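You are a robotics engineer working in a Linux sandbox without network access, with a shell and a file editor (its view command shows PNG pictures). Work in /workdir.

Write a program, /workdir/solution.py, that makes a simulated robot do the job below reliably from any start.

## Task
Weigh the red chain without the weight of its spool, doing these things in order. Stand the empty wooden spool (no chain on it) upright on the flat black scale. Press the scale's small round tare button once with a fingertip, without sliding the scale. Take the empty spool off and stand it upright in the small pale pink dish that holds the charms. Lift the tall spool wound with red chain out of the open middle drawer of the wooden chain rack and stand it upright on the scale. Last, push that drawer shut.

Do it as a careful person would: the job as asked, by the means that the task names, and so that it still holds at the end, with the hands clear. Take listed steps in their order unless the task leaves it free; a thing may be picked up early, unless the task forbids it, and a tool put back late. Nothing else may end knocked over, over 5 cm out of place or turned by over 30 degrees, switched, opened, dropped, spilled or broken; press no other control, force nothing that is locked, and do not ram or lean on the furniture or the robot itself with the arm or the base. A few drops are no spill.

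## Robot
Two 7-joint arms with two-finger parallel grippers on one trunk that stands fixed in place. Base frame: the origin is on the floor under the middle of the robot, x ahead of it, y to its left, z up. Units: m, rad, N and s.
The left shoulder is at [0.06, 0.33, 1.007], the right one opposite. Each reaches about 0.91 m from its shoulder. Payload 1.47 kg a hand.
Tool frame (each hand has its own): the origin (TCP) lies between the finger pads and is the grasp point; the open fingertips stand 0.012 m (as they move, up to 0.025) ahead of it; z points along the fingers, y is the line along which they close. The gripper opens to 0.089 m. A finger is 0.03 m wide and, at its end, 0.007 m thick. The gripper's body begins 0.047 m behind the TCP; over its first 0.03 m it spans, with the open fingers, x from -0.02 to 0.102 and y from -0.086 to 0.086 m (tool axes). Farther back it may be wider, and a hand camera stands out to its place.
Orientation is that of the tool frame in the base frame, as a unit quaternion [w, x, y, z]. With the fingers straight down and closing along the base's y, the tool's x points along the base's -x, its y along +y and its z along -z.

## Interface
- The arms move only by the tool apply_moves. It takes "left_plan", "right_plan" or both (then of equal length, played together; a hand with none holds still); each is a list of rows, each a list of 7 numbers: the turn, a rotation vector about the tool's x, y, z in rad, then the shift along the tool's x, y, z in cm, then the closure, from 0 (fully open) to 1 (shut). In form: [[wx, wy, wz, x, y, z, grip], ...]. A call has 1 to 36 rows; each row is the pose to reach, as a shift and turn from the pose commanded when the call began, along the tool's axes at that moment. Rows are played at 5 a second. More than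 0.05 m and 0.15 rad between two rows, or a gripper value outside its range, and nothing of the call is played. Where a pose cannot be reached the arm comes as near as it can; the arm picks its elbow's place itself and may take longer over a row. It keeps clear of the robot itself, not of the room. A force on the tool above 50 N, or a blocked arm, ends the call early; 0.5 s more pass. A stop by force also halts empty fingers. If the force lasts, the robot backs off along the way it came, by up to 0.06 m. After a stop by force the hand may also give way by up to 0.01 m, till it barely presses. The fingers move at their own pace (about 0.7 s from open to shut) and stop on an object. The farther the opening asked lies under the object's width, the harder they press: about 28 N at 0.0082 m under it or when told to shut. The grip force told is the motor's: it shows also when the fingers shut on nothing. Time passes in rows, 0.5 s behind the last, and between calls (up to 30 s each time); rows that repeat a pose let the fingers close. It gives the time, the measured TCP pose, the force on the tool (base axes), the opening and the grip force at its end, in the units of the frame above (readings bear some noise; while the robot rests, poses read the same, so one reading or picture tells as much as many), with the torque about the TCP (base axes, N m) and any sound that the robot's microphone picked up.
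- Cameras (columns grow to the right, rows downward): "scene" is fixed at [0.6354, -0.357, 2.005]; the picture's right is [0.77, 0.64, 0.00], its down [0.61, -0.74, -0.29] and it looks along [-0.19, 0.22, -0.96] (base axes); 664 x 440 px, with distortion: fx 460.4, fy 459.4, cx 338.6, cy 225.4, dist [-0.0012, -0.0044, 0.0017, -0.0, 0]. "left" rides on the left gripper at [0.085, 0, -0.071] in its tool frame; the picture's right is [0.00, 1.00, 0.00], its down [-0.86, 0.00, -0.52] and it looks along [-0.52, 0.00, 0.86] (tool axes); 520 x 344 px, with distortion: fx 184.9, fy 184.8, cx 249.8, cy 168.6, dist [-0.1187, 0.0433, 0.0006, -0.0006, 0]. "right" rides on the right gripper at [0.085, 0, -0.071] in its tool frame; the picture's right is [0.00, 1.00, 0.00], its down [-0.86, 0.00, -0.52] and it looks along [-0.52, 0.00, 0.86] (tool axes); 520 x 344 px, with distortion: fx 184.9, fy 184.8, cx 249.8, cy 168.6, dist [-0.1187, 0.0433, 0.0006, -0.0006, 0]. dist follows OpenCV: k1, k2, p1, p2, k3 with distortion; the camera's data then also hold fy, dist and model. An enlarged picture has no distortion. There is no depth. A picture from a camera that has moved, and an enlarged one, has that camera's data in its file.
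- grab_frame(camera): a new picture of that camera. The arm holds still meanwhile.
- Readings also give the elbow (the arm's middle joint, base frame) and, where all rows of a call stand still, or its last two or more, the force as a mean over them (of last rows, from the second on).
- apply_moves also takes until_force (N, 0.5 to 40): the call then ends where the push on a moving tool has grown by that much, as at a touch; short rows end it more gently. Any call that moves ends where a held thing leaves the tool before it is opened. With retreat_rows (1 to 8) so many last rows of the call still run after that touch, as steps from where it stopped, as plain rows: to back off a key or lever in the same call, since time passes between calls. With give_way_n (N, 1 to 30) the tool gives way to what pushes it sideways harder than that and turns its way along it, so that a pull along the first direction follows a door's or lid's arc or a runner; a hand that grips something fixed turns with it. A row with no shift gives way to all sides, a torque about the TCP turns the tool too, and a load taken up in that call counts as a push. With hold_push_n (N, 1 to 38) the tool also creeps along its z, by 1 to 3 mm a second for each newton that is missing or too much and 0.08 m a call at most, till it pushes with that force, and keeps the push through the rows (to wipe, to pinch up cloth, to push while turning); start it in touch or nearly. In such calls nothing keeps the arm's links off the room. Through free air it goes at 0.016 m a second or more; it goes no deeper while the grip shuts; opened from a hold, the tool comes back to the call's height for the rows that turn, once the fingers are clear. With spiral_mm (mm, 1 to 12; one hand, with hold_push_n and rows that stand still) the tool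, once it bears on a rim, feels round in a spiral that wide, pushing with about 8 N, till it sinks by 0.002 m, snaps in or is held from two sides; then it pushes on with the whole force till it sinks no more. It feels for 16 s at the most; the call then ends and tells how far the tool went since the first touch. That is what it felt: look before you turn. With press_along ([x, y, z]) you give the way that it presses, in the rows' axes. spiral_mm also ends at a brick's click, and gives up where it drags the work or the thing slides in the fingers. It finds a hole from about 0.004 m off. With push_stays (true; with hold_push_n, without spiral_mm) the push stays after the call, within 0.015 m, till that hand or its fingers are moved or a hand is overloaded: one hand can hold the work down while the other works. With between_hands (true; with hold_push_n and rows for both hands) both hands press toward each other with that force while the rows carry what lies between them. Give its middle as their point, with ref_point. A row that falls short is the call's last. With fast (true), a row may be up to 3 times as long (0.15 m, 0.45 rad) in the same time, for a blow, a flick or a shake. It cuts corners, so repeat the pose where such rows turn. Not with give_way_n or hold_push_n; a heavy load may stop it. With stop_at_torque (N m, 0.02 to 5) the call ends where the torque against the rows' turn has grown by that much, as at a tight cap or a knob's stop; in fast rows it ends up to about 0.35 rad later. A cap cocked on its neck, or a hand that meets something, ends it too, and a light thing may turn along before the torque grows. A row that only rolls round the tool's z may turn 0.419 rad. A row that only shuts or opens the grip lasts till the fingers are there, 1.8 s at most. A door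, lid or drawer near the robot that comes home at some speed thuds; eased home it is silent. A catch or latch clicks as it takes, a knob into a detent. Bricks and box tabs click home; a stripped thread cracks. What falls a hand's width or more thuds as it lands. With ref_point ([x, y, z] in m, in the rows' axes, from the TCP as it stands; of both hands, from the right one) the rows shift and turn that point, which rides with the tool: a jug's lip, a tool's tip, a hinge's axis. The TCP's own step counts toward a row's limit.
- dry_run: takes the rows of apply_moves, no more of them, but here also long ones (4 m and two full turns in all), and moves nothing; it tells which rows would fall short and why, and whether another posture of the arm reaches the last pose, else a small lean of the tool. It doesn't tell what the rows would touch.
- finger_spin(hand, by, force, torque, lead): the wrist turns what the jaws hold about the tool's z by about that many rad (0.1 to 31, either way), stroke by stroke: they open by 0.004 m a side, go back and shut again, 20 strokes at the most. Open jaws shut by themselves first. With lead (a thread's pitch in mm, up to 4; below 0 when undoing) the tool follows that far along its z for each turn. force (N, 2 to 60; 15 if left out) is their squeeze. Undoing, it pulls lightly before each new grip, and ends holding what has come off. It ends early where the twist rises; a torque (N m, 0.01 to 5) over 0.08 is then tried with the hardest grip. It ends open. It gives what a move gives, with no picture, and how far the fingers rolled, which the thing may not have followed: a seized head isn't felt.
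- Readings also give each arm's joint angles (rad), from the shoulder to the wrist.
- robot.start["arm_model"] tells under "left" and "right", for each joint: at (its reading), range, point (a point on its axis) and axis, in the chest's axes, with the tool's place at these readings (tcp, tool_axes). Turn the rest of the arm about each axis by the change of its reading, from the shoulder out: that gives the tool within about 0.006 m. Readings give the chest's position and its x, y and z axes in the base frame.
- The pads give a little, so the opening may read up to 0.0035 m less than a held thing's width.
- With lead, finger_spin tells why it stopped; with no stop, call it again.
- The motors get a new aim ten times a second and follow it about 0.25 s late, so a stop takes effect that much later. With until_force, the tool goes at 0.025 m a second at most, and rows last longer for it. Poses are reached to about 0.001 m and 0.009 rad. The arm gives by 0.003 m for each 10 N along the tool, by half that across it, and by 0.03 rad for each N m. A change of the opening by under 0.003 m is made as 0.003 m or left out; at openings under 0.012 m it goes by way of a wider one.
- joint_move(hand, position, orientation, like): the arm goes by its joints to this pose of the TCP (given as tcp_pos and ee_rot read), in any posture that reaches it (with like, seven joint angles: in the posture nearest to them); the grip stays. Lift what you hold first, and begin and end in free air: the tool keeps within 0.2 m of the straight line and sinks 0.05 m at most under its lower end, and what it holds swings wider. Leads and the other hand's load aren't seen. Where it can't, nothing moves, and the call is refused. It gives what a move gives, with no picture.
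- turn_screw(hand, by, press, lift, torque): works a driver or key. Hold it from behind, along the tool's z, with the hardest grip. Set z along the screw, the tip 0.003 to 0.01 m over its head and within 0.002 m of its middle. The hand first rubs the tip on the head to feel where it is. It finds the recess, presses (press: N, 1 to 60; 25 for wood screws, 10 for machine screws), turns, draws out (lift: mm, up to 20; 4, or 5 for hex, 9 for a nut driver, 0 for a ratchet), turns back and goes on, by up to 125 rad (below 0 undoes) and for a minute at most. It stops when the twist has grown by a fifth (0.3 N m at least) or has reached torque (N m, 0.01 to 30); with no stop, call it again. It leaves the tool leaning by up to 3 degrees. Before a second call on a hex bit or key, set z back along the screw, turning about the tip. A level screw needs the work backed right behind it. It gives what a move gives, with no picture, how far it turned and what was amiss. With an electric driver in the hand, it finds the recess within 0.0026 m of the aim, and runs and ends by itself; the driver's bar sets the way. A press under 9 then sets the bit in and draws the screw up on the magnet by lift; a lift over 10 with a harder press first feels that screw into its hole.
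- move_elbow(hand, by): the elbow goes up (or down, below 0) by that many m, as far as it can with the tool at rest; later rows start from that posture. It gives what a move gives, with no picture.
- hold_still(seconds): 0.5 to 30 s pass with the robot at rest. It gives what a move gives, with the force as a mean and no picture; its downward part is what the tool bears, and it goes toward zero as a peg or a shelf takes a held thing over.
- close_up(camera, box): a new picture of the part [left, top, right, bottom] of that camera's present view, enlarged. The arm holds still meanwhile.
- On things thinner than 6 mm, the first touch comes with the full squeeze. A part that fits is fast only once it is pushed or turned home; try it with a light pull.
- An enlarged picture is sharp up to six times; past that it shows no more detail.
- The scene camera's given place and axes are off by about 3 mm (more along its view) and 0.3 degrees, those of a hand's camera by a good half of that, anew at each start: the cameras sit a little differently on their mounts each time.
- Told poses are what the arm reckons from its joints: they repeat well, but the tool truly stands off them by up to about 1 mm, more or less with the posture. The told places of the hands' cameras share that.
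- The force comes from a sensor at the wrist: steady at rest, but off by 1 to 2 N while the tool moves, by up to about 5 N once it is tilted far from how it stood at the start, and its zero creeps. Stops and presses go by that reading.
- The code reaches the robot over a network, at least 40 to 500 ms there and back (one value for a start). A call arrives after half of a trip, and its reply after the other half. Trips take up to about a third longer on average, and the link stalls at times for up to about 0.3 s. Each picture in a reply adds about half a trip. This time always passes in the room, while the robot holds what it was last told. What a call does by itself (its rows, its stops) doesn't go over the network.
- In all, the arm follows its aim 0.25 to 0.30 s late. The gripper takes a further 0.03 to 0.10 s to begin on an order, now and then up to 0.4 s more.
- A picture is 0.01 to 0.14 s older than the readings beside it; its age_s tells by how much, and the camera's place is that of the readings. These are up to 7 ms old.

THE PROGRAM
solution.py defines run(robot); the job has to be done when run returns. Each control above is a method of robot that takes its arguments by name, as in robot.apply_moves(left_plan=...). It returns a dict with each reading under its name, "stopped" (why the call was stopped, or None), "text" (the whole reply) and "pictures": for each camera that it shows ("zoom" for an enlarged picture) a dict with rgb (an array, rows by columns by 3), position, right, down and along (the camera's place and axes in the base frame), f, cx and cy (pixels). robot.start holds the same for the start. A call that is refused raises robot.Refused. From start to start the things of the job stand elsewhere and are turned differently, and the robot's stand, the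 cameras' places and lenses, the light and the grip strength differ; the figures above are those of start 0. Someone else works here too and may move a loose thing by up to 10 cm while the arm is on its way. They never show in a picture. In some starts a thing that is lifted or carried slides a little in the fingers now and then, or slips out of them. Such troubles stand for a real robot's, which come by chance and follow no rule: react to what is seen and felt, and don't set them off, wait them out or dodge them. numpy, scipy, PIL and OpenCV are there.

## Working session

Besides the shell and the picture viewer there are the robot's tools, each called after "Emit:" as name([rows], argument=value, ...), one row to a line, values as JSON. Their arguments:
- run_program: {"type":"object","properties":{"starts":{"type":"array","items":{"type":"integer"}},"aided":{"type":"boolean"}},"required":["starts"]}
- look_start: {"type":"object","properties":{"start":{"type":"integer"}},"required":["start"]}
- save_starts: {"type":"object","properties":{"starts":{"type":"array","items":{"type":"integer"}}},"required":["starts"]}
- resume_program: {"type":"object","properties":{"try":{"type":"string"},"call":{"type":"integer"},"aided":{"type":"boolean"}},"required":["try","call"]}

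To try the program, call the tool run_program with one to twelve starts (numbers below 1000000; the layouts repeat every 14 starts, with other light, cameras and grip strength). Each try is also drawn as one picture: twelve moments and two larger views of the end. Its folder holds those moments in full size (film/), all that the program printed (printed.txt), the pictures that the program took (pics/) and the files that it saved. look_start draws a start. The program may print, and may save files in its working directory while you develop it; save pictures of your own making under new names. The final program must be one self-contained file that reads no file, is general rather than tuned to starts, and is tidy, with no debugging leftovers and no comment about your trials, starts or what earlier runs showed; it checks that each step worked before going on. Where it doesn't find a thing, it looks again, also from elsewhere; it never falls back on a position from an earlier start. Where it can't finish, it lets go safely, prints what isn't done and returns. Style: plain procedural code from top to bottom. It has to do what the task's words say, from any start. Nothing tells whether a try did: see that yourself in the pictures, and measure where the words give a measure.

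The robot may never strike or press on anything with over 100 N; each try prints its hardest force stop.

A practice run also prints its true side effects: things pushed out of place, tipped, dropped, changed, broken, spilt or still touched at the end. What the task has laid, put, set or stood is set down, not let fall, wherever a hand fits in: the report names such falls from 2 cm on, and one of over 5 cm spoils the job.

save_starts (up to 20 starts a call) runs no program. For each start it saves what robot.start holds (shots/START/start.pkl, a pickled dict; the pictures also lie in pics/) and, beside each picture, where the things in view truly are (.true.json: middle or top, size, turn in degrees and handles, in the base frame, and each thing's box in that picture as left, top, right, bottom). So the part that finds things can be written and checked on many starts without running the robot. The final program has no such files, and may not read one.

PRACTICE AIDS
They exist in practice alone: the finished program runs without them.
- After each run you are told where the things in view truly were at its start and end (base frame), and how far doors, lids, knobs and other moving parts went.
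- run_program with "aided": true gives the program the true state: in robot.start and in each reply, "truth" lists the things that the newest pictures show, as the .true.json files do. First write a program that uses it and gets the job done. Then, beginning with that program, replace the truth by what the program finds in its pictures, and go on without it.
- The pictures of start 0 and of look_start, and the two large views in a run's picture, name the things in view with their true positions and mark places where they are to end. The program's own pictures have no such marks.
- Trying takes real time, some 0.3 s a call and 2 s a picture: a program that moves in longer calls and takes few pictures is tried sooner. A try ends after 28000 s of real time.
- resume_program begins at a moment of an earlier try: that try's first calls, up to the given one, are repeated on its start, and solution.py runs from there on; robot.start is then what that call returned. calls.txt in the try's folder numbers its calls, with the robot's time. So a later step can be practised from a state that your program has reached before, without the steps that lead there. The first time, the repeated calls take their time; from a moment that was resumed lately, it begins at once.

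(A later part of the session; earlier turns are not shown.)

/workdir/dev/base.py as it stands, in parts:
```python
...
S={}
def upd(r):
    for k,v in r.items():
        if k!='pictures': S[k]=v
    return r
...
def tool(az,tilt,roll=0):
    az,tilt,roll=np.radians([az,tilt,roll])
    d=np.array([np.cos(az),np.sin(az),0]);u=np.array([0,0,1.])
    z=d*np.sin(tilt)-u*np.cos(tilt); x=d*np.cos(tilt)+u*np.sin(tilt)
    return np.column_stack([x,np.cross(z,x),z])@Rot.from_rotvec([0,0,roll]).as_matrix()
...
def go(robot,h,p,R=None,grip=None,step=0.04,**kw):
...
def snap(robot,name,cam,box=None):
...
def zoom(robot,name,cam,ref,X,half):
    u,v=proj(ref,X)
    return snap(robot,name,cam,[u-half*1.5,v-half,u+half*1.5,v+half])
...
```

Emit:
run_program(starts=[0], aided=true)

```text
start 0: the program crashed; ended at 14 s after 32 calls; force stops 0; side effects: none; picture: runs/002_start0/film.png
truly, at the start (base frame, m): empty spool middle [0.477, -0.414, 0.962], turned -57.0 degrees; bench scale pan top [0.685, -0.162, 0.958], turned 91.0 degrees; bench scale tare button middle [0.788, -0.106, 0.959], slid to -0.0 (shut 0.0, open 0.002); charm dish top [0.701, -0.33, 0.944], turned 63.0 degrees; red enamel chain spool middle [0.596, 0.152, 1.109], turned -90.0 degrees; middle chain drawer middle [0.571, 0.209, 1.106], slid to 0.125 (shut 0.0, open 0.125); bench scale middle [0.703, -0.162, 0.949], turned 91.0 degrees; green bead chain middle [0.529, 0.105, 1.123]; blue enamel chain middle [0.529, 0.125, 1.124]; red enamel chain middle [0.53, 0.145, 1.125]; rainbow enamel chain middle [0.53, 0.165, 1.127]; green enamel chain middle [0.53, 0.204, 1.126]; gold figaro chain middle [0.53, 0.223, 1.125]; gold rolo chain middle [0.529, 0.243, 1.124]; gold wheat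 chain middle [0.53, 0.265, 1.127]; gold ring chain middle [0.53, 0.303, 1.125]
truly, at the end (base frame, m): empty spool middle [0.477, -0.414, 0.962], turned -57.0 degrees; bench scale pan top [0.685, -0.162, 0.958], turned 91.0 degrees; bench scale tare button middle [0.788, -0.106, 0.959], slid to -0.0 (shut 0.0, open 0.002); charm dish top [0.701, -0.33, 0.944], turned 63.0 degrees; red enamel chain spool middle [0.596, 0.152, 1.109], turned -90.0 degrees; middle chain drawer middle [0.571, 0.209, 1.106], slid to 0.125 (shut 0.0, open 0.125); bench scale middle [0.703, -0.162, 0.949], turned 91.0 degrees; gold wheat chain middle [0.53, 0.265, 1.127]; gold rolo chain middle [0.529, 0.243, 1.124]; gold figaro chain middle [0.53, 0.223, 1.125]; green enamel chain middle [0.53, 0.204, 1.126]; rainbow enamel chain middle [0.53, 0.165, 1.127]; red enamel chain middle [0.53, 0.145, 1.125]; double gold curb chain middle [0.53, 0.364, 1.128]; blue enamel chain middle [0.529, 0.125, 1.124]; green bead chain middle [0.529, 0.105, 1.123]
truly, parts that move: bench scale tare button slides from 0 (shut) to 2 (open) mm: -0 at the start, -0 to -0 on the way, -0 at the end; middle chain drawer slides from 0 (shut) to 125 (open) mm: 125 at the start, 125 to 125 on the way, 125 at the end
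ong', 'f', 'cx', 'cy', 'fy', 'dist', 'model', 'age_s', 'rgb', 'state']
go right [ 0.65 -0.33  1.05] err [-0.2769  0.0186  0.2091] 1.987 None q [2.482, -1.133, -0.382, 1.321, -1.031, 2.735, -3.06] F [0.0, 0.5, 0.1] w 0.0887 []
snap r2 (344, 520, 3) 184.9 249.8 168.6 ['right'] ['position', 'right', 'down', 'along', 'f', 'cx', 'cy', 'fy', 'dist', 'model', 'age_s', 'rgb', 'state']
snap r2z (347, 520, 3) 486.6 633.4 234.5 ['zoom'] ['position', 'right', 'down', 'along', 'f', 'cx', 'cy', 'age_s', 'rgb', 'state']
go right [ 0.7  -0.16  1.08] err [-0.3269 -0.1514  0.1791] 2.228 None q [2.482, -1.133, -0.382, 1.321, -1.031, 2.735, -3.06] F [0.1, 0.2, 0.0] w 0.0887 []
snap r3 (344, 520, 3) 184.9 249.8 168.6 ['right'] ['position', 'right', 'down', 'along', 'f', 'cx', 'cy', 'fy', 'dist', 'model', 'age_s', 'rgb', 'state']
snap r3z (347, 520, 3) 717.6 711.0 -53.7 ['zoom'] ['position', 'right', 'down', 'along', 'f', 'cx', 'cy', 'age_s', 'rgb', 'state']
snap s4 (440, 664, 3) 460.4 338.6 225.4 ['scene'] ['position', 'right', 'down', 'along', 'f', 'cx', 'cy', 'fy', 'dist', 'model', 'age_s', 'rgb', 'state']
go right [ 0.5  -0.22  1.15] err [-0.1269 -0.0915  0.1091] 2.771 None q [2.482, -1.133, -0.382, 1.321, -1.031, 2.735, -3.06] F [0.2, 0.2, -0.1] w 0.0887 []
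go right [ 0.48 -0.2   1.2 ] err [-0.1069 -0.1115  0.0591] 3.025 None q [2.482, -1.133, -0.382, 1.321, -1.031, 2.735, -3.06] F [0.1, 0.3, 0.1] w 0.0887 []
snap r4 (344, 520, 3) 184.9 249.8 168.6 ['right'] ['position', 'right', 'down', 'along', 'f', 'cx', 'cy', 'fy', 'dist', 'model', 'age_s', 'rgb', 'state']
Traceback (most recent call last):
  File "solution.py", line 99, in run
    zoom(robot,'r4z','right',a,[0.62,0.03,1.15],90)
    ~~~~^^^^^^^^^^^^^^^^^^^^^^^^^^^^^^^^^^^^^^^^^^^
  File "solution.py", line 56, in zoom
    return snap(robot,name,cam,[u-half*1.5,v-half,u+half*1.5,v+half])
  File "solution.py", line 41, in snap
    r=upd(robot.close_up(camera=cam,box=[int(v) for v in box])); p=r['pictures']['zoom']
          ~~~~~~~~~~~~~~^^^^^^^^^^^^^^^^^^^^^^^^^^^^^^^^^^^^^^
Refused: 397 is not a number from 0 to 344
```

```bash
cd /workdir; ls runs/002_start0 runs/002_start0/*/; cut -c1-420 runs/002_start0/printed.txt | grep -v ^snap; cat runs/002_start0/calls.txt | cut -c1-200
```

```text
runs/002_start0:
calls.txt
film
film.png
pics
printed.txt
solution.py
x_l1.pkl
x_l1z.pkl
x_l2.pkl
x_l2z.pkl
x_l3.pkl
x_r1.pkl
x_r1z.pkl
x_r2.pkl
x_r2z.pkl
x_r3.pkl
x_r3z.pkl
x_r4.pkl
x_s2.pkl
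x_s3.pkl
x_s4.pkl
x_s_dish.pkl
x_s_rack.pkl
x_s_red.pkl
x_s_scale.pkl
x_s_spool.pkl

runs/002_start0/film/:
00_0s.png
01_0s.png
02_4s.png
03_4s.png
04_10s.png
05_10s.png
06_11s.png
07_11s.png
08_13s.png
09_13s.png
10_14s.png
11_14s.png

runs/002_start0/pics/:
000_left.json
000_left.png
000_right.json
000_right.png
000_scene.json
000_scene.png
001_zoom.json
001_zoom.png
002_zoom.json
002_zoom.png
003_zoom.json
003_zoom.png
004_zoom.json
004_zoom.png
005_zoom.json
005_zoom.png
008_left.json
008_left.png
009_zoom.json
009_zoom.png
011_left.json
011_left.png
012_zoom.json
012_zoom.png
013_scene.json
013_scene.png
015_left.json
015_left.png
020_right.json
020_right.png
021_zoom.json
021_zoom.png
022_scene.json
022_scene.png
024_right.json
024_right.png
025_zoom.json
025_zoom.png
027_right.json
027_right.png
028_zoom.json
028_zoom.png
029_scene.json
029_scene.png
032_right.json
032_right.png
dict_keys(['stopped', 'text', 't', 'left_tcp_pos', 'left_ee_rot', 'left_wrist_force', 'left_moment', 'left_width', 'left_grasp_force', 'left_joint angles', 'left_elbow', 'right_tcp_pos', 'right_ee_rot', 'right_wrist_force', 'right_moment', 'right_width', 'right_grasp_force', 'right_joint angles', 'right_elbow', 'chest position', 'chest axes', 'truth', 'pictures', 'arm_model']) <class 'list'>
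{'stopped': None, 'text': 'right hand would fall short: row 1, 2 (row 1: the arm is stretched; short by 0.298 m and 0.0 rad; no clear posture reaches the last pose from here)', 'right hand would fall short': 'row 1, 2 (row 1: the arm is stretched; short by 0.298 m and 0.0 rad; no clear posture reaches the last pose from here)', 'truth': [{'name': 'empty spool', 'centre': [0.477, -0.414, 0.962], 'size': [0.027, 0.027,
go left [0.45 0.15 1.33] err [-0.0372 -0.0206 -0.0112] 0.002 None q [0.485, 0.389, 0.096, 0.337, -0.052, 2.414, -2.608] F [0.1, 0.2, -0.3] w 0.0887 []
t: 2.0
left_tcp_pos: [0.4128, 0.1294, 1.3188]
left_ee_rot: [0.0, 0.0, 1.0, -0.001]
left_wrist_force: [0.1, 0.2, -0.3]
left_moment: [-0.02, 0.02, 0.0]
left_width: 0.0887
left_grasp_force: 0.1
left_joint angles: [0.485, 0.389, 0.096, 0.337, -0.052, 2.414, -2.608]
left_elbow: [0.1992, 0.251, 1.2581]
left hand out of reach, approached as far as the arm can: row 4 (row 4: the arm is stretched; short by 0.012 m and 0.0 rad)
right_tcp_pos: [0.2733, -0.1675, 1.2935]
right_ee_rot: [0.0, 0.0, 1.0, 0.0]
right_wrist_force: [0.2, 0.1, -0.2]
right_moment: [-0.03, 0.01, 0.01]
right_width: 0.0887
right_grasp_force: 0.0
right_joint angles: [0.939, -0.396, -0.164, 1.419, -0.073, 2.114, -2.391]
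right_elbow: [0.0281, -0.3881, 1.297]
left joints allow a turn about the tool's z of: [0.524, -5.76]
chest position: [0.0001, 0.0, 1.0068]
chest axes: [[1.0, 0.0, -0.0001], [0.0, 1.0, 0.0], [0.0001, 0.0, 1.0]]
go left [0.56  0.152 1.25 ] err [-0.0895 -0.0134  0.0392] 0.006 None q [0.414, 0.466, 0.077, 0.353, -0.049, 2.32, -2.691] F [-0.1, 0.2, 0.8] w 0.0887 []
go left [0.4  0.25 1.33] err [ 0.      0.0007 -0.0001] 0.004 None q [0.279, 0.024, -0.052, 0.853, 0.003, 2.265, -2.913] F [0.2, -0.1, 0.2] w 0.0887 []
go right [ 0.4  -0.35  1.25] err [-0.0266  0.0386  0.0086] 0.329 None q [2.484, -1.136, -0.382, 1.323, -1.03, 2.735, -3.06] F [0.2, 0.4, -0.2] w 0.0887 []
go right [ 0.4  -0.35  1.25] err [-0.0269  0.0385  0.0091] 1.902 None q [2.482, -1.133, -0.382, 1.321, -1.031, 2.735, -3.06] F [0.1, 0.4, 0.0] w 0.0887 []
go right [ 0.42  -0.414  1.05 ] err [-0.0469  0.1025  0.2091] 1.987 None q [2.482, -1.133, -0.382, 1.321, -1.031, 2.735, -3.06] F [0.0, 0.4, 0.1] w 0.0887 []
go right [ 0.65 -0.33  1.05] err [-0.2769  0.0186  0.2091] 1.987 None q [2.482, -1.133, -0.382, 1.321, -1.031, 2.735, -3.06] F [0.0, 0.5, 0.1] w 0.0887 []
go right [ 0.7  -0.16  1.08] err [-0.3269 -0.1514  0.1791] 2.228 None q [2.482, -1.133, -0.382, 1.321, -1.031, 2.735, -3.06] F [0.1, 0.2, 0.0] w 0.0887 []
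go right [ 0.5  -0.22  1.15] err [-0.1269 -0.0915  0.1091] 2.771 None q [2.482, -1.133, -0.382, 1.321, -1.031, 2.735, -3.06] F [0.2, 0.2, -0.1] w 0.0887 []
go right [ 0.48 -0.2   1.2 ] err [-0.1069 -0.1115  0.0591] 3.025 None q [2.482, -1.133, -0.382, 1.321, -1.031, 2.735, -3.06] F [0.1, 0.3, 0.1] w 0.0887 []
Traceback (most recent call last):
  File "solution.py", line 99, in run
    zoom(robot,'r4z','right',a,[0.62,0.03,1.15],90)
    ~~~~^^^^^^^^^^^^^^^^^^^^^^^^^^^^^^^^^^^^^^^^^^^
  File "solution.py", line 56, in zoom
    return snap(robot,name,cam,[u-half*1.5,v-half,u+half*1.5,v+half])
  File "solution.py", line 41, in snap
    r=upd(robot.close_up(camera=cam,box=[int(v) for v in box])); p=r['pictures']['zoom']
          ~~~~~~~~~~~~~~^^^^^^^^^^^^^^^^^^^^^^^^^^^^^^^^^^^^^^
Refused: 397 is not a number from 0 to 344
1 0.1 s close_up
2 0.1 s close_up
3 0.2 s close_up
4 0.3 s close_up
5 0.4 s close_up
6 0.5 s dry_run
7 2.0 s apply_moves
8 2.0 s grab_frame
9 2.1 s close_up
10 3.6 s apply_moves
11 3.7 s grab_frame
12 3.8 s close_up
13 3.9 s grab_frame
14 5.8 s apply_moves
15 5.8 s grab_frame
16 8.8 s apply_moves
17 9.6 s apply_moves
18 10.4 s apply_moves
19 10.4 s grab_frame
20 10.5 s close_up
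21 10.6 s grab_frame
22 11.4 s apply_moves
23 11.5 s grab_frame
24 11.6 s close_up
25 12.4 s apply_moves
26 12.4 s grab_frame
27 12.5 s close_up
28 12.6 s grab_frame
29 13.4 s apply_moves
30 14.2 s apply_moves
31 14.3 s grab_frame
```

View /workdir/runs/002_start0/film.png

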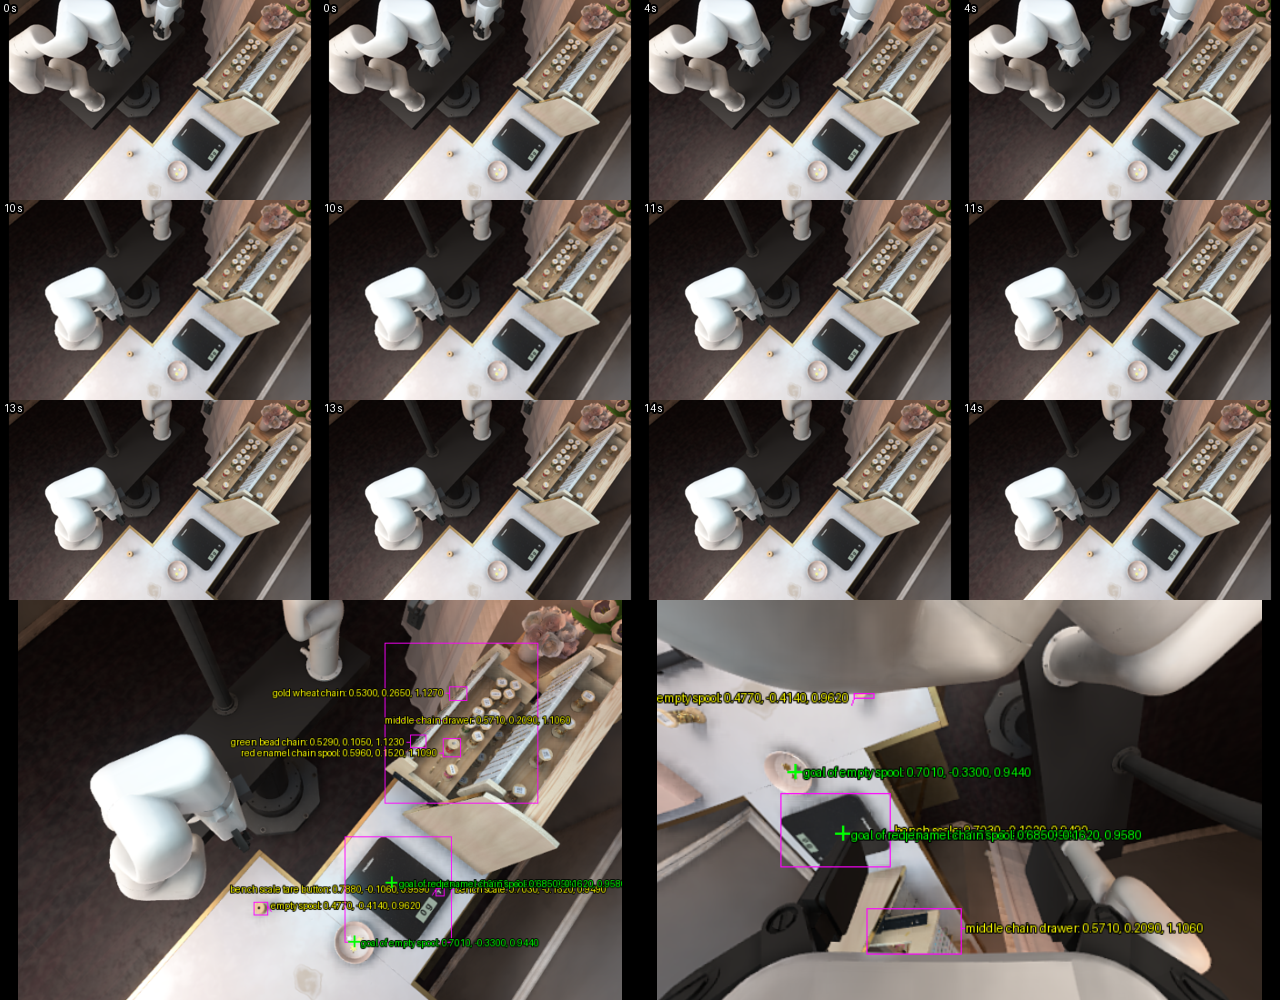

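```bash
cd /workdir; cat > dev/mont.py <<'E'
import sys,cv2,numpy as np,pickle,os
def load(f):
    if f.endswith('.pkl'): return pickle.load(open(f,'rb'))['rgb'][:,:,::-1].copy()
    return cv2.imread(f)
def mont(fs,out,cols=3,W=664,H=440):
    ims=[]
    for f in fs:
        im=load(f) if isinstance(f,str) else f
        k=min(W/im.shape[1],H/im.shape[0])
        im=cv2.resize(im,(int(im.shape[1]*k),int(im.shape[0]*k)),interpolation=cv2.INTER_AREA if k<1 else cv2.INTER_CUBIC)
        c=np.zeros((H,W,3),np.uint8); c[:im.shape[0],:im.shape[1]]=im
        if isinstance(f,str): cv2.putText(c,os.path.basename(f),(5,18),0,0.55,(0,255,255),1)
        ims.append(c)
    while len(ims)%cols: ims.append(np.zeros((H,W,3),np.uint8))
    cv2.imwrite(out,np.vstack([np.hstack(ims[i:i+cols]) for i in range(0,len(ims),cols)]))
if __name__=='__main__':
    a=sys.argv[1:]
    cols=int(a[0]); W=int(a[1])
    mont(a[2:],'/workdir/tmp/a.png',cols,W,int(W*440/664))
E
R=runs/002_start0; python3 dev/mont.py 3 664 $R/x_s_spool.pkl $R/x_s_dish.pkl $R/x_s_scale.pkl $R/x_s_red.pkl $R/x_s_rack.pkl $R/x_l1.pkl $R/x_l1z.pkl $R/x_l2.pkl $R/x_l2z.pkl
```

```text
(no output)
```

View /workdir/tmp/a.png

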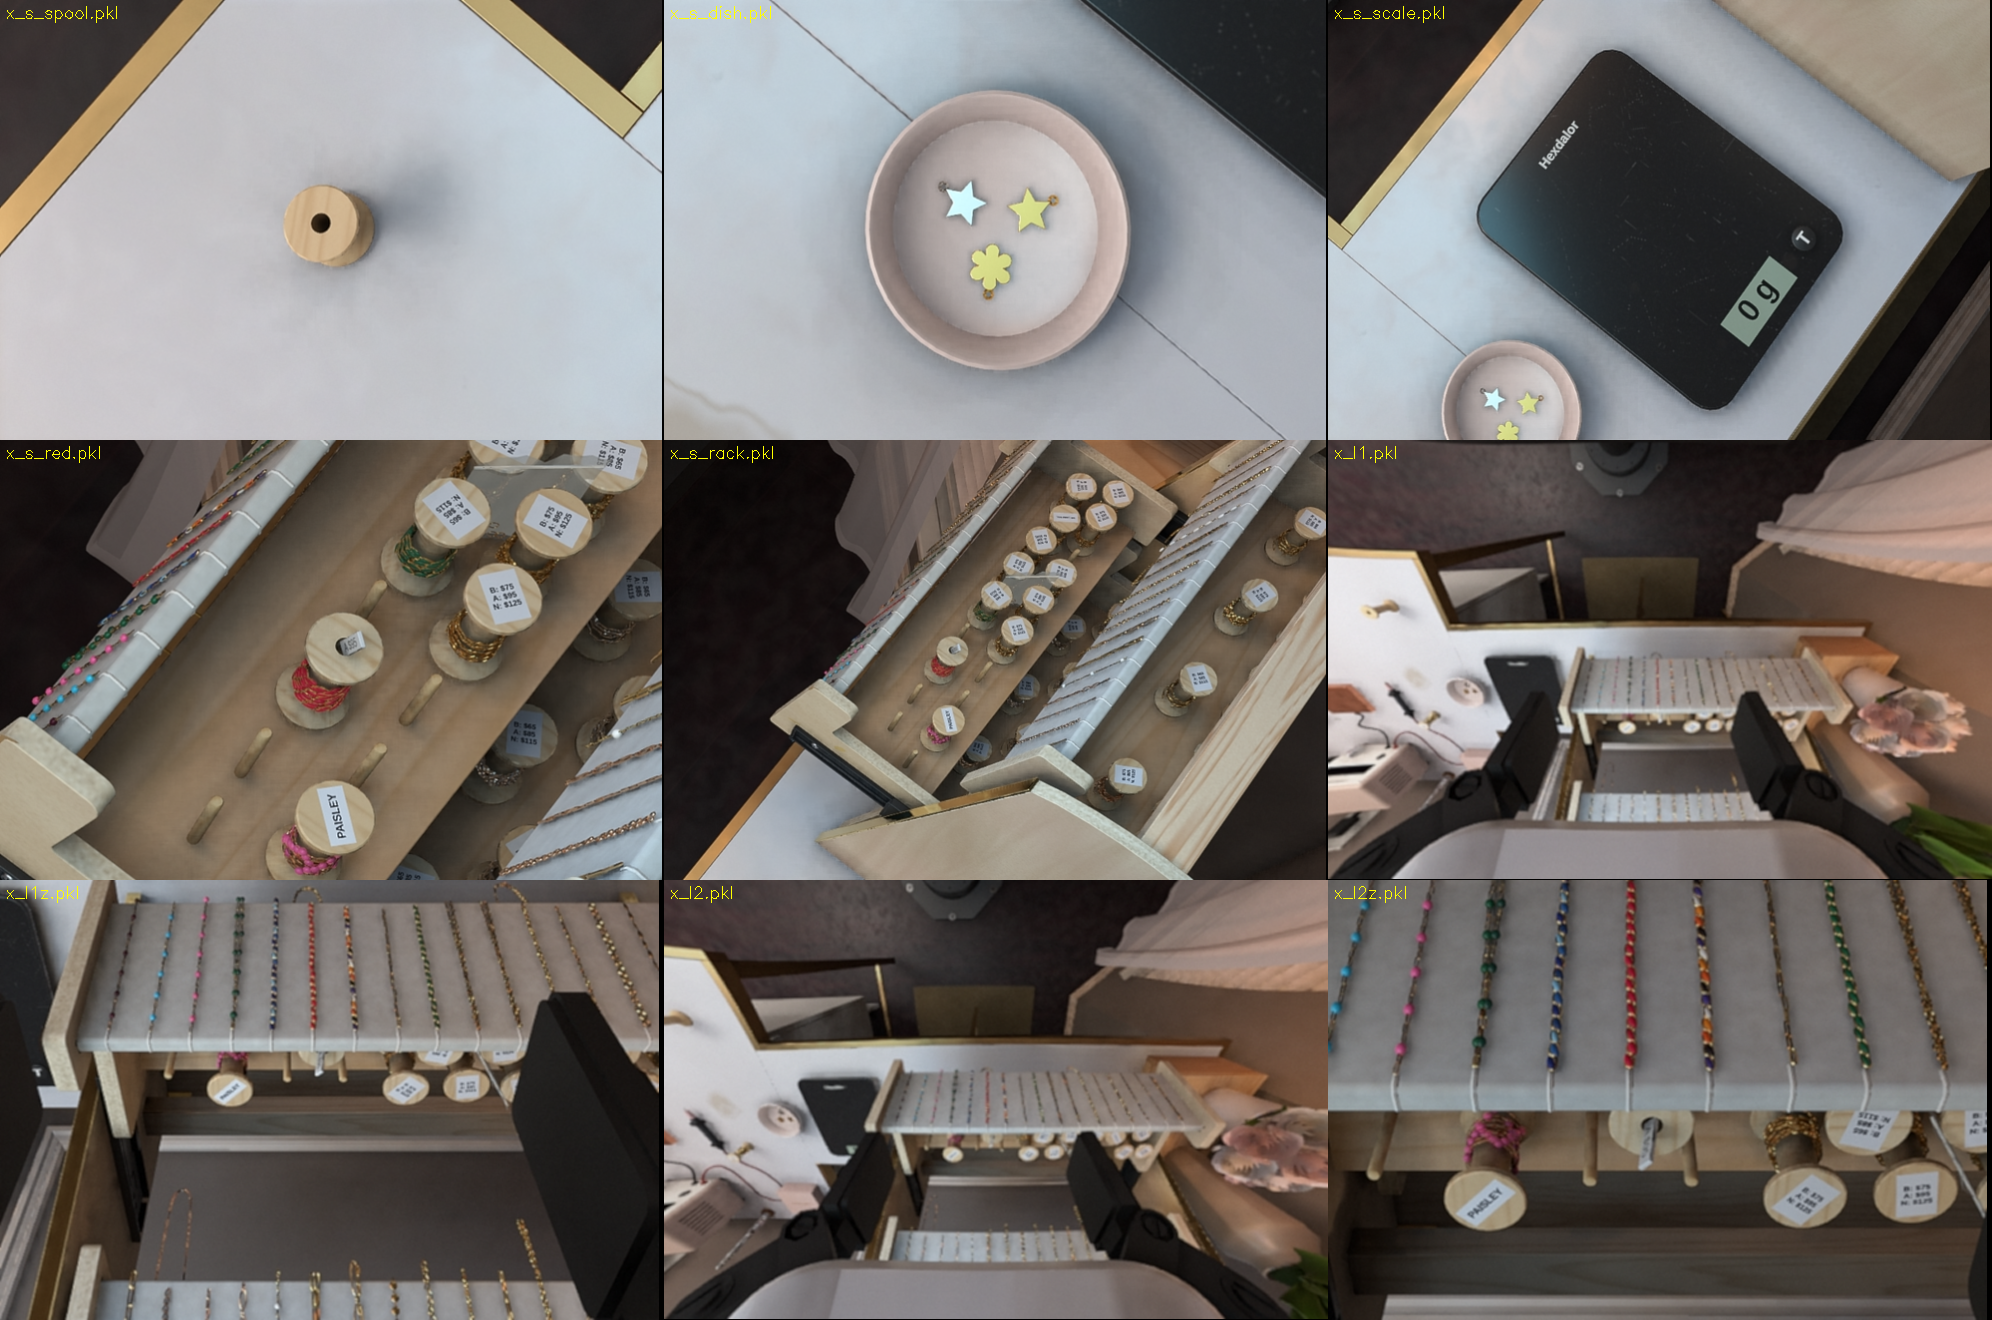

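```bash
cd /workdir; cat > dev/kin.py <<'E'
def turn(axis,angle):
    K=np.cross(np.eye(3),axis)
    a=np.asarray(angle)[...,None,None]
    return np.eye(3)+np.sin(a)*K+(1-np.cos(a))*(K@K)
ARM={}
def load_arms(start):
    for h in('left','right'):
        m=start['arm_model'][h]
        ax=np.array(m['axis']); ax/=np.linalg.norm(ax,axis=1)[:,None]
        c=np.array(start['chest position'])
        ARM[h]=dict(at=np.array(m['at']),rng=np.array(m['range']),pt=np.array(m['point'])+c,ax=ax,tcp=np.array(m['tcp'])+c,R=Rot.from_matrix(np.array(m['tool_axes']).T).as_matrix())
def fk(h,q):
    m=ARM[h]; n=len(q)
    R=np.tile(np.eye(3),(n,1,1)); t=np.zeros((n,3)); pts=[];axs=[]
    for j in range(7):
        p=R@m['pt'][j]+t; pts.append(p); axs.append(R@m['ax'][j])
        R=R@turn(m['ax'][j],q[:,j]-m['at'][j]); t=p-R@m['pt'][j]
    return R@m['tcp']+t,R@m['R'],np.stack(pts,1),np.stack(axs,1)
def ik(h,P,Rg,q,iters=40):
    m=ARM[h]; q=q.copy()
    for i in range(iters):
        p,R,pts,axs=fk(h,q)
        e=np.concatenate([P-p,0.3*Rot.from_matrix(Rg@R.transpose(0,2,1)).as_rotvec()],1)
        J=np.concatenate([np.cross(axs,p[:,None]-pts),0.3*axs],2).transpose(0,2,1)
        dq=(J.transpose(0,2,1)@np.linalg.solve(J@J.transpose(0,2,1)+4e-4*np.eye(6),e[...,None]))[...,0]
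        dq*=np.minimum(1,0.3/(np.abs(dq).max(1,keepdims=True)+1e-9))
        q=np.clip(q+dq,m['rng'][:,0]+0.05,m['rng'][:,1]-0.05)
    return q,np.linalg.norm(e,axis=1)
def natural(h,P,Rg):
    m=ARM[h]; s=m['pt'][0]
    az=np.arctan2(P[1]-s[1],P[0]-s[0])*m['ax'][0][2]
    seeds=np.array([[az,0.2,0,1.2,0,1.0,k] for k in(-2,0,2)])
    q,e=ik(h,np.tile(P,(3,1)),np.tile(Rg,(3,1,1)),seeds,80)
    c=e*100+np.abs(q[:,[2,4]]).sum(1)*0.1
    return q[c.argmin()],e[c.argmin()]
def jgo(robot,h,p,R):
    q,e=natural(h,np.array(p),R)
    try:
        x,y,z,w=Rot.from_matrix(R).as_quat()
        r=upd(robot.joint_move(hand=h,position=[float(v) for v in p],orientation=[float(w),float(x),float(y),float(z)],like=[float(v) for v in q]))
        print('jgo',h,p,q,e,'->',S[h+'_joint angles'],S[h+'_tcp_pos'],r['stopped'],S['t'])
    except robot.Refused as ex: print('REFUSED',h,p,q,e,ex)
E
cat > tmp/t.py <<'E'
exec(open('dev/base.py').read()); exec(open('dev/kin.py').read())
d=pickle.load(open('shots/0/start.pkl','rb')); load_arms(d)
print(fk('left',np.array([[0.485, 0.389, 0.096, 0.337, -0.052, 2.414, -2.608]]))[:2])
print(fk('right',np.array([[2.482, -1.133, -0.382, 1.321, -1.031, 2.735, -3.06]]))[:2])
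for h in ARM: print(h,fk(h,np.zeros((1,7))))
for h,p,R in [('right',[0.42,-0.414,1.05],tool(0,40)),('right',[0.70,-0.16,1.08],tool(15,40)),('right',[0.52,-0.2,1.2],tool(70,110)),('left',[0.3,0.1,1.2],tool(0,0,180)),('right',[0.35,-0.1,1.3],tool(90,110)),('left',[0.40,0.15,1.15],tool(0,100))]:
    print(h,p,natural(h,np.array(p),R))
E
python3 tmp/t.py
```

```text
(array([[0.4124, 0.1295, 1.3192]]), array([[[-1.    ,  0.0012,  0.0012],
        [ 0.0012,  1.    , -0.0029],
        [-0.0012, -0.0029, -1.    ]]]))
(array([[ 0.3731, -0.3118,  1.259 ]]), array([[[-0.326 , -0.9454,  0.0011],
        [-0.9454,  0.326 ,  0.0015],
        [-0.0018, -0.0006, -1.    ]]]))
left (array([[-0.0412,  0.3299,  1.8892]]), array([[[-1.    , -0.0001, -0.0001],
        [ 0.0001, -1.    , -0.0001],
        [-0.0001, -0.0001,  1.    ]]]), array([[[ 0.06  ,  0.33  ,  1.0068],
        [ 0.06  ,  0.33  ,  1.0068],
        [ 0.06  ,  0.33  ,  1.2998],
        [ 0.1124,  0.33  ,  1.2998],
        [ 0.0349,  0.33  ,  1.6424],
        [ 0.0349,  0.33  ,  1.6424],
        [-0.0412,  0.33  ,  1.7394]]]), array([[[ 0.    ,  0.    , -1.    ],
        [-0.0001,  1.    ,  0.    ],
        [ 0.0001, -0.    , -1.    ],
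        [-0.0001,  1.    , -0.    ],
        [ 0.0001,  0.    , -1.    ],
        [-0.    ,  1.    ,  0.0001],
        [ 0.0001,  0.0001, -1.    ]]]))
right (array([[-0.0412, -0.33  ,  1.8891]]), array([[[-1.    ,  0.0001, -0.    ],
        [-0.0001, -1.    , -0.0001],
        [-0.    , -0.0001,  1.    ]]]), array([[[ 0.06  , -0.33  ,  1.0068],
        [ 0.06  , -0.33  ,  1.0068],
        [ 0.06  , -0.33  ,  1.2998],
        [ 0.1125, -0.3299,  1.2998],
        [ 0.035 , -0.33  ,  1.6423],
        [ 0.035 , -0.33  ,  1.6423],
        [-0.0411, -0.33  ,  1.7393]]]), array([[[ 0.    ,  0.    ,  1.    ],
        [ 0.0001,  1.    ,  0.    ],
        [ 0.    , -0.    ,  1.    ],
        [-0.0001,  1.    ,  0.    ],
        [-0.    , -0.0001,  1.    ],
        [ 0.    ,  1.    ,  0.0001],
        [-0.    , -0.0001,  1.    ]]]))
right [0.42, -0.414, 1.05] (array([-0.1863, -0.8826, -0.1062,  2.7855,  0.1837,  0.5682, -0.4033]), np.float64(2.861568207179462e-16))
right [0.7, -0.16, 1.08] (array([ 0.2588,  0.1671,  0.0005,  1.818 ,  0.0034,  0.4584, -0.005 ]), np.float64(3.4651189788616367e-16))
right [0.52, -0.2, 1.2] (array([-0.0052, -0.1502, -0.2339,  2.366 ,  1.8881,  1.674 , -2.225 ]), np.float64(5.660763712177927e-16))
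left [0.3, 0.1, 1.2] (array([ 0.7586, -0.3859,  0.0039,  1.7417,  0.0014,  1.7859, -2.3793]), np.float64(1.1280097201503575e-16))
right [0.35, -0.1, 1.3] (array([ 0.4601, -0.6868, -0.3471,  2.5208,  1.7531,  1.4419, -1.9283]), np.float64(4.105017412460242e-16))
left [0.4, 0.15, 1.15] (array([ 1.2382, -0.1504, -0.1389,  2.7964,  1.0654, -1.5281, -0.4464]), np.float64(6.263465695493468e-16))
```

```bash
cd /workdir; sed -i "s/return snap(robot,name,cam,\[u-half\*1.5,v-half,u+half\*1.5,v+half\])/H,W=ref['rgb'].shape[:2]; u=np.clip(u,half*1.5,W-half*1.5); v=np.clip(v,half,H-half)\n    return snap(robot,name,cam,[u-half*1.5,v-half,u+half*1.5,v+half])/" dev/base.py
cat > dev/e2.py <<'E'
def run(robot):
    upd(robot.start); load_arms(robot.start)
    sc=robot.start['pictures']['scene']
    # gripper shape
    jgo(robot,'left',[0.33,0.20,1.25],tool(0,0,180))
    jgo(robot,'right',[0.33,-0.15,1.30],tool(90,115))
    a=snap(robot,'g1','right'); zoom(robot,'g1z','right',a,[0.33,0.2,1.36],90)
    go(robot,'left',[0.33,0.20,1.25],tool(0,0,180),grip=0.6)
    jgo(robot,'left',[0.33,0.20,1.25],tool(0,0,90))
    a=snap(robot,'g2','right'); zoom(robot,'g2z','right',a,[0.33,0.2,1.32],60)
    go(robot,'left',[0.33,0.20,1.25],tool(0,0,90),grip=1)
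    go(robot,'left',[0.33,0.20,1.25],tool(0,0,90),grip=1)
    zoom(robot,'g3z','right',a,[0.33,0.2,1.32],60)
    go(robot,'left',[0.33,0.20,1.25],tool(0,0,90),grip=0)
    go(robot,'left',[0.33,0.20,1.25],tool(0,0,90),grip=0)
    zoom(robot,'g4z','right',a,[0.33,0.2,1.32],60)
    jgo(robot,'left',[0.30,0.33,1.3],tool(0,30))
    # rack side
    jgo(robot,'right',[0.50,-0.22,1.20],tool(70,110))
    a=snap(robot,'k1','right'); zoom(robot,'k1z','right',a,[0.63,0.02,1.15],120)
    go(robot,'right',[0.56,-0.10,1.25],tool(80,90))
    a=snap(robot,'k2','right'); zoom(robot,'k2z','right',a,[0.596,0.152,1.11],40)
    go(robot,'right',[0.56,-0.2,1.2],tool(45,60))
    go(robot,'right',[0.70,-0.16,1.08],tool(15,40))
    a=snap(robot,'r3','right')
    zoom(robot,'r3z','right',a,[0.788,-0.106,0.96],30)
    snap(robot,'s4','scene')
    go(robot,'right',[0.68,-0.33,1.04],tool(0,40))
    a=snap(robot,'r2','right')
    zoom(robot,'r2z','right',a,[0.701,-0.33,0.944],60)
    go(robot,'right',[0.60,-0.33,1.04],tool(0,80))
    a=snap(robot,'r5','right')
    zoom(robot,'r5z','right',a,[0.701,-0.33,0.944],50)
    zoom(robot,'r6z','right',a,[0.788,-0.106,0.96],30)
    go(robot,'right',[0.55,-0.36,1.10],tool(0,40))
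    go(robot,'right',[0.45,-0.414,1.04],tool(0,30))
    a=snap(robot,'r1','right')
    zoom(robot,'r1z','right',a,[0.477,-0.414,0.962],40)
    snap(robot,'s3','scene')
    go(robot,'right',[0.45,-0.414,1.1],tool(0,30))
    # left views of the rack front
    jgo(robot,'left',[0.42,0.1,1.22],tool(-10,80))
    a=snap(robot,'l5','left'); zoom(robot,'l5z','left',a,[0.53,0.05,1.13],80)
    jgo(robot,'left',[0.52,0.152,1.26],tool(-15,45))
    a=snap(robot,'l6','left'); zoom(robot,'l6z','left',a,[0.596,0.152,1.11],40)
    snap(robot,'s5','scene')
E
cat dev/base.py dev/kin.py dev/e2.py > solution.py; cat > tmp/t.py <<'E'
exec(open('dev/base.py').read()); exec(open('dev/kin.py').read())
d=pickle.load(open('shots/0/start.pkl','rb')); load_arms(d)
for h,p,R in [('left',[0.33,0.20,1.25],tool(0,0,180)),('left',[0.33,0.20,1.25],tool(0,0,90)),('right',[0.33,-0.15,1.30],tool(90,115)),('left',[0.30,0.33,1.3],tool(0,30)),('left',[0.42,0.1,1.22],tool(-10,80)),('left',[0.52,0.152,1.26],tool(-15,45))]:
    print(h,p,natural(h,np.array(p),R))
E
python3 tmp/t.py
```

```text
left [0.33, 0.2, 1.25] (array([ 0.4756, -0.3984, -0.0168,  1.5871, -0.0071,  1.9528, -2.6843]), np.float64(1.2323678676190648e-16))
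left [0.33, 0.2, 1.25] (array([ 0.4252, -0.3984,  0.0147,  1.5872,  0.006 ,  1.9529, -1.1299]), np.float64(4.5288525562286e-16))
right [0.33, -0.15, 1.3] (array([ 1.1785, -1.2785, -0.772 ,  2.6162,  1.3598,  0.7963, -1.8858]), np.float64(3.9560133110895316e-16))
left [0.3, 0.33, 1.3] (array([ 0.0001, -0.9079, -0.    ,  1.9202, -0.0002,  1.6058, -0.0001]), np.float64(5.295682190475772e-16))
left [0.42, 0.1, 1.22] (array([-0.0139, -0.9541,  0.4452,  2.653 , -0.7468,  0.0197,  1.1137]), np.float64(2.400162832775686e-16))
left [0.52, 0.152, 1.26] (array([ 0.3749, -0.4302,  0.0228,  1.9741, -0.1201,  0.8209,  0.1834]), np.float64(3.4403987752836752e-16))
```

Emit:
run_program(starts=[0], aided=true)

```text
start 0: the program ran to its end; ended at 42 s after 46 calls; force stops 0; side effects: none; picture: runs/003_start0/film.png
truly, at the start (base frame, m): empty spool middle [0.477, -0.414, 0.962], turned -57.0 degrees; bench scale pan top [0.685, -0.162, 0.958], turned 91.0 degrees; bench scale tare button middle [0.788, -0.106, 0.959], slid to -0.0 (shut 0.0, open 0.002); charm dish top [0.701, -0.33, 0.944], turned 63.0 degrees; red enamel chain spool middle [0.596, 0.152, 1.109], turned -90.0 degrees; middle chain drawer middle [0.571, 0.209, 1.106], slid to 0.125 (shut 0.0, open 0.125); bench scale middle [0.703, -0.162, 0.949], turned 91.0 degrees; green bead chain middle [0.529, 0.105, 1.123]; blue enamel chain middle [0.529, 0.125, 1.124]; red enamel chain middle [0.53, 0.145, 1.125]; rainbow enamel chain middle [0.53, 0.165, 1.127]; green enamel chain middle [0.53, 0.204, 1.126]; gold figaro chain middle [0.53, 0.223, 1.125]; gold rolo chain middle [0.529, 0.243, 1.124]; gold wheat chain middle [0.53, 0.265, 1.127]; gold ring chain middle [0.53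, 0.303, 1.125]
truly, at the end (base frame, m): empty spool middle [0.477, -0.414, 0.962], turned -57.0 degrees; bench scale pan top [0.685, -0.162, 0.958], turned 91.0 degrees; bench scale tare button middle [0.788, -0.106, 0.959], slid to -0.0 (shut 0.0, open 0.002); charm dish top [0.701, -0.33, 0.944], turned 63.0 degrees; red enamel chain spool middle [0.596, 0.152, 1.109], turned -90.0 degrees; middle chain drawer middle [0.571, 0.209, 1.106], slid to 0.125 (shut 0.0, open 0.125); bench scale middle [0.703, -0.162, 0.949], turned 91.0 degrees; rainbow enamel chain middle [0.53, 0.165, 1.127]; red enamel chain middle [0.53, 0.145, 1.125]; blue enamel chain middle [0.529, 0.125, 1.124]; green enamel chain middle [0.53, 0.204, 1.126]; green bead chain middle [0.529, 0.105, 1.123]; pink bead chain middle [0.529, 0.086, 1.124]; gold figaro chain middle [0.53, 0.223, 1.125]; chunky paperclip chain middle [0.69, 0.147, 1.248]; long oval chain middle [0.689, 0.168, 1.245]
truly, parts that move: bench scale tare button slides from 0 (shut) to 2 (open) mm: -0 at the start, -0 to -0 on the way, -0 at the end; middle chain drawer slides from 0 (shut) to 125 (open) mm: 125 at the start, 125 to 125 on the way, 125 at the end
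.649, -0.009, -0.991, 0.007] F [0.2, 0.1, 2.7] w 0.0887 []
snap r5 (344, 520, 3) 184.9 249.8 168.6 ['right'] ['position', 'right', 'down', 'along', 'f', 'cx', 'cy', 'fy', 'dist', 'model', 'age_s', 'rgb', 'state']
snap r5z (347, 520, 3) 616.1 258.9 67.1 ['zoom'] ['position', 'right', 'down', 'along', 'f', 'cx', 'cy', 'age_s', 'rgb', 'state']
snap r6z (347, 520, 3) 937.3 965.8 270.6 ['zoom'] ['position', 'right', 'down', 'along', 'f', 'cx', 'cy', 'age_s', 'rgb', 'state']
go right [ 0.55 -0.36  1.1 ] err [-0.0002  0.      0.0002] 0.007 None q [0.206, -0.442, -0.257, 2.379, -0.138, 0.489, 0.035] F [-0.2, -0.2, 1.4] w 0.0887 []
go right [ 0.45  -0.414  1.04 ] err [ 0.      0.0001 -0.0007] 0.003 None q [0.119, -0.686, -0.342, 2.595, -0.178, 0.689, -0.099] F [-0.2, 0.0, 1.3] w 0.0887 []
snap r1 (344, 520, 3) 184.9 249.8 168.6 ['right'] ['position', 'right', 'down', 'along', 'f', 'cx', 'cy', 'fy', 'dist', 'model', 'age_s', 'rgb', 'state']
snap r1z (347, 520, 3) 785.8 263.4 145.4 ['zoom'] ['position', 'right', 'down', 'along', 'f', 'cx', 'cy', 'age_s', 'rgb', 'state']
snap s3 (440, 664, 3) 460.4 338.6 225.4 ['scene'] ['position', 'right', 'down', 'along', 'f', 'cx', 'cy', 'fy', 'dist', 'model', 'age_s', 'rgb', 'state']
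go right [ 0.45  -0.414  1.1  ] err [0.     0.0001 0.0012] 0.003 None q [0.129, -0.7, -0.309, 2.431, -0.154, 0.869, -0.096] F [-0.4, -0.2, 0.9] w 0.0887 []
jgo left [0.42, 0.1, 1.22] [-0.0139 -0.9541  0.4452  2.653  -0.7468  0.0197  1.1137] 2.400162832775686e-16 -> [-0.023, -0.958, 0.457, 2.658, -0.7, 0.016, 1.075] [0.4205, 0.1004, 1.22] None 39.4
snap l5 (344, 520, 3) 184.9 249.8 168.6 ['left'] ['position', 'right', 'down', 'along', 'f', 'cx', 'cy', 'fy', 'dist', 'model', 'age_s', 'rgb', 'state']
snap l5z (347, 520, 3) 371.1 211.4 130.8 ['zoom'] ['position', 'right', 'down', 'along', 'f', 'cx', 'cy', 'age_s', 'rgb', 'state']
jgo left [0.52, 0.152, 1.26] [ 0.3749 -0.4302  0.0228  1.9741 -0.1201  0.8209  0.1834] 3.4403987752836752e-16 -> [0.367, -0.429, 0.028, 1.974, -0.113, 0.82, 0.18] [0.5205, 0.1522, 1.2593] None 41.4
snap l6 (344, 520, 3) 184.9 249.8 168.6 ['left'] ['position', 'right', 'down', 'along', 'f', 'cx', 'cy', 'fy', 'dist', 'model', 'age_s', 'rgb', 'state']
snap l6z (347, 520, 3) 781.8 325.1 171.5 ['zoom'] ['position', 'right', 'down', 'along', 'f', 'cx', 'cy', 'age_s', 'rgb', 'state']
snap s5 (440, 664, 3) 460.4 338.6 225.4 ['scene'] ['position', 'right', 'down', 'along', 'f', 'cx', 'cy', 'fy', 'dist', 'model', 'age_s', 'rgb', 'state']
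```

```bash
cd /workdir; R=runs/003_start0; grep -v ^snap $R/printed.txt | cut -c1-230;  python3 dev/mont.py 3 664 $R/x_g1.pkl $R/x_g1z.pkl $R/x_g2z.pkl $R/x_g3z.pkl $R/x_g4z.pkl $R/x_k1.pkl $R/x_k1z.pkl $R/x_k2.pkl $R/x_k2z.pkl; cp tmp/a.png tmp/b.png;  python3 dev/mont.py 3 664 $R/x_r3.pkl $R/x_r3z.pkl $R/x_r2z.pkl $R/x_r5z.pkl $R/x_r6z.pkl $R/x_r1z.pkl $R/x_l5z.pkl $R/x_l6.pkl $R/x_l6z.pkl
```

```text
jgo left [0.33, 0.2, 1.25] [ 0.4756 -0.3984 -0.0168  1.5871 -0.0071  1.9528 -2.6843] 1.2323678676190648e-16 -> [0.466, -0.398, -0.012, 1.587, -0.003, 1.955, -2.69] [0.3296, 0.2006, 1.2504] None 1.5
REFUSED right [0.33, -0.15, 1.3] [ 1.1785 -1.2785 -0.772   2.6162  1.3598  0.7963 -1.8858] 3.9560133110895316e-16 it found no way there; nothing moved
go left [0.33 0.2  1.25] err [ 0.0006 -0.0003 -0.0008] 0.003 None q [0.466, -0.396, -0.01, 1.587, -0.003, 1.951, -2.688] F [-0.1, 0.0, -0.1] w 0.0355 []
jgo left [0.33, 0.2, 1.25] [ 0.4252 -0.3984  0.0147  1.5872  0.006   1.9529 -1.1299] 4.5288525562286e-16 -> [0.415, -0.398, 0.023, 1.588, 0.009, 1.953, -1.134] [0.3299, 0.1997, 1.2497] None 5.3
go left [0.33 0.2  1.25] err [ 0.     -0.0002 -0.0003] 0.003 None q [0.415, -0.398, 0.023, 1.588, 0.009, 1.953, -1.134] F [0.1, -0.1, 0.1] w 0.0 []
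go left [0.33 0.2  1.25] err [-0.0001  0.      0.0007] 0.009 None q [0.412, -0.403, 0.021, 1.59, 0.012, 1.948, -1.127] F [0.3, -0.2, 0.0] w 0.0 []
go left [0.33 0.2  1.25] err [ 0.0003  0.0002 -0.0003] 0.006 None q [0.415, -0.398, 0.021, 1.587, 0.007, 1.953, -1.14] F [0.0, 0.0, -0.1] w 0.0887 []
go left [0.33 0.2  1.25] err [ 0.0002  0.0004 -0.0003] 0.003 None q [0.414, -0.398, 0.023, 1.588, 0.007, 1.953, -1.131] F [0.0, 0.0, 0.0] w 0.0887 []
jgo left [0.3, 0.33, 1.3] [ 0.0001 -0.9079 -0.      1.9202 -0.0002  1.6058 -0.0001] 5.295682190475772e-16 -> [0.545, -0.412, -0.208, 1.386, 2.896, -1.648, -2.896] [0.3, 0.3298, 1.2995] None 15.3
REFUSED right [0.5, -0.22, 1.2] [-0.0258 -0.2    -0.282   2.4143  1.8334  1.7119 -2.2127] 4.67600813954502e-16 it found no way there; nothing moved
go right [ 0.56 -0.1   1.25] err [-0.0004  0.0004  0.0001] 0.002 None q [0.695, -0.073, -0.665, 1.934, 1.59, 1.363, -1.88] F [0.1, -0.1, 3.0] w 0.0887 []
go right [ 0.56 -0.2   1.2 ] err [ 0.0001 -0.0007  0.0007] 0.005 None q [0.468, -0.412, -0.309, 2.182, 0.834, 0.613, -1.175] F [-0.3, -0.3, 2.7] w 0.0887 []
go right [ 0.7  -0.16  1.08] err [-0.0001 -0.0006 -0.0015] 0.006 None q [0.349, 0.169, -0.094, 1.817, 0.028, 0.464, -0.017] F [0.0, -0.2, 1.9] w 0.0887 []
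go right [ 0.68 -0.33  1.04] err [-0.0005  0.0001  0.0003] 0.002 None q [0.209, 0.065, -0.209, 2.065, 0.035, 0.314, -0.024] F [-0.3, -0.3, 1.6] w 0.0887 []
go right [ 0.6  -0.33  1.04] err [0.     0.0004 0.    ] 0.006 None q [0.019, 0.091, -0.023, 2.649, -0.009, -0.991, 0.007] F [0.2, 0.1, 2.7] w 0.0887 []
go right [ 0.55 -0.36  1.1 ] err [-0.0002  0.      0.0002] 0.007 None q [0.206, -0.442, -0.257, 2.379, -0.138, 0.489, 0.035] F [-0.2, -0.2, 1.4] w 0.0887 []
go right [ 0.45  -0.414  1.04 ] err [ 0.      0.0001 -0.0007] 0.003 None q [0.119, -0.686, -0.342, 2.595, -0.178, 0.689, -0.099] F [-0.2, 0.0, 1.3] w 0.0887 []
go right [ 0.45  -0.414  1.1  ] err [0.     0.0001 0.0012] 0.003 None q [0.129, -0.7, -0.309, 2.431, -0.154, 0.869, -0.096] F [-0.4, -0.2, 0.9] w 0.0887 []
jgo left [0.42, 0.1, 1.22] [-0.0139 -0.9541  0.4452  2.653  -0.7468  0.0197  1.1137] 2.400162832775686e-16 -> [-0.023, -0.958, 0.457, 2.658, -0.7, 0.016, 1.075] [0.4205, 0.1004, 1.22] None 39.4
jgo left [0.52, 0.152, 1.26] [ 0.3749 -0.4302  0.0228  1.9741 -0.1201  0.8209  0.1834] 3.4403987752836752e-16 -> [0.367, -0.429, 0.028, 1.974, -0.113, 0.82, 0.18] [0.5205, 0.1522, 1.2593] None 41.4
```

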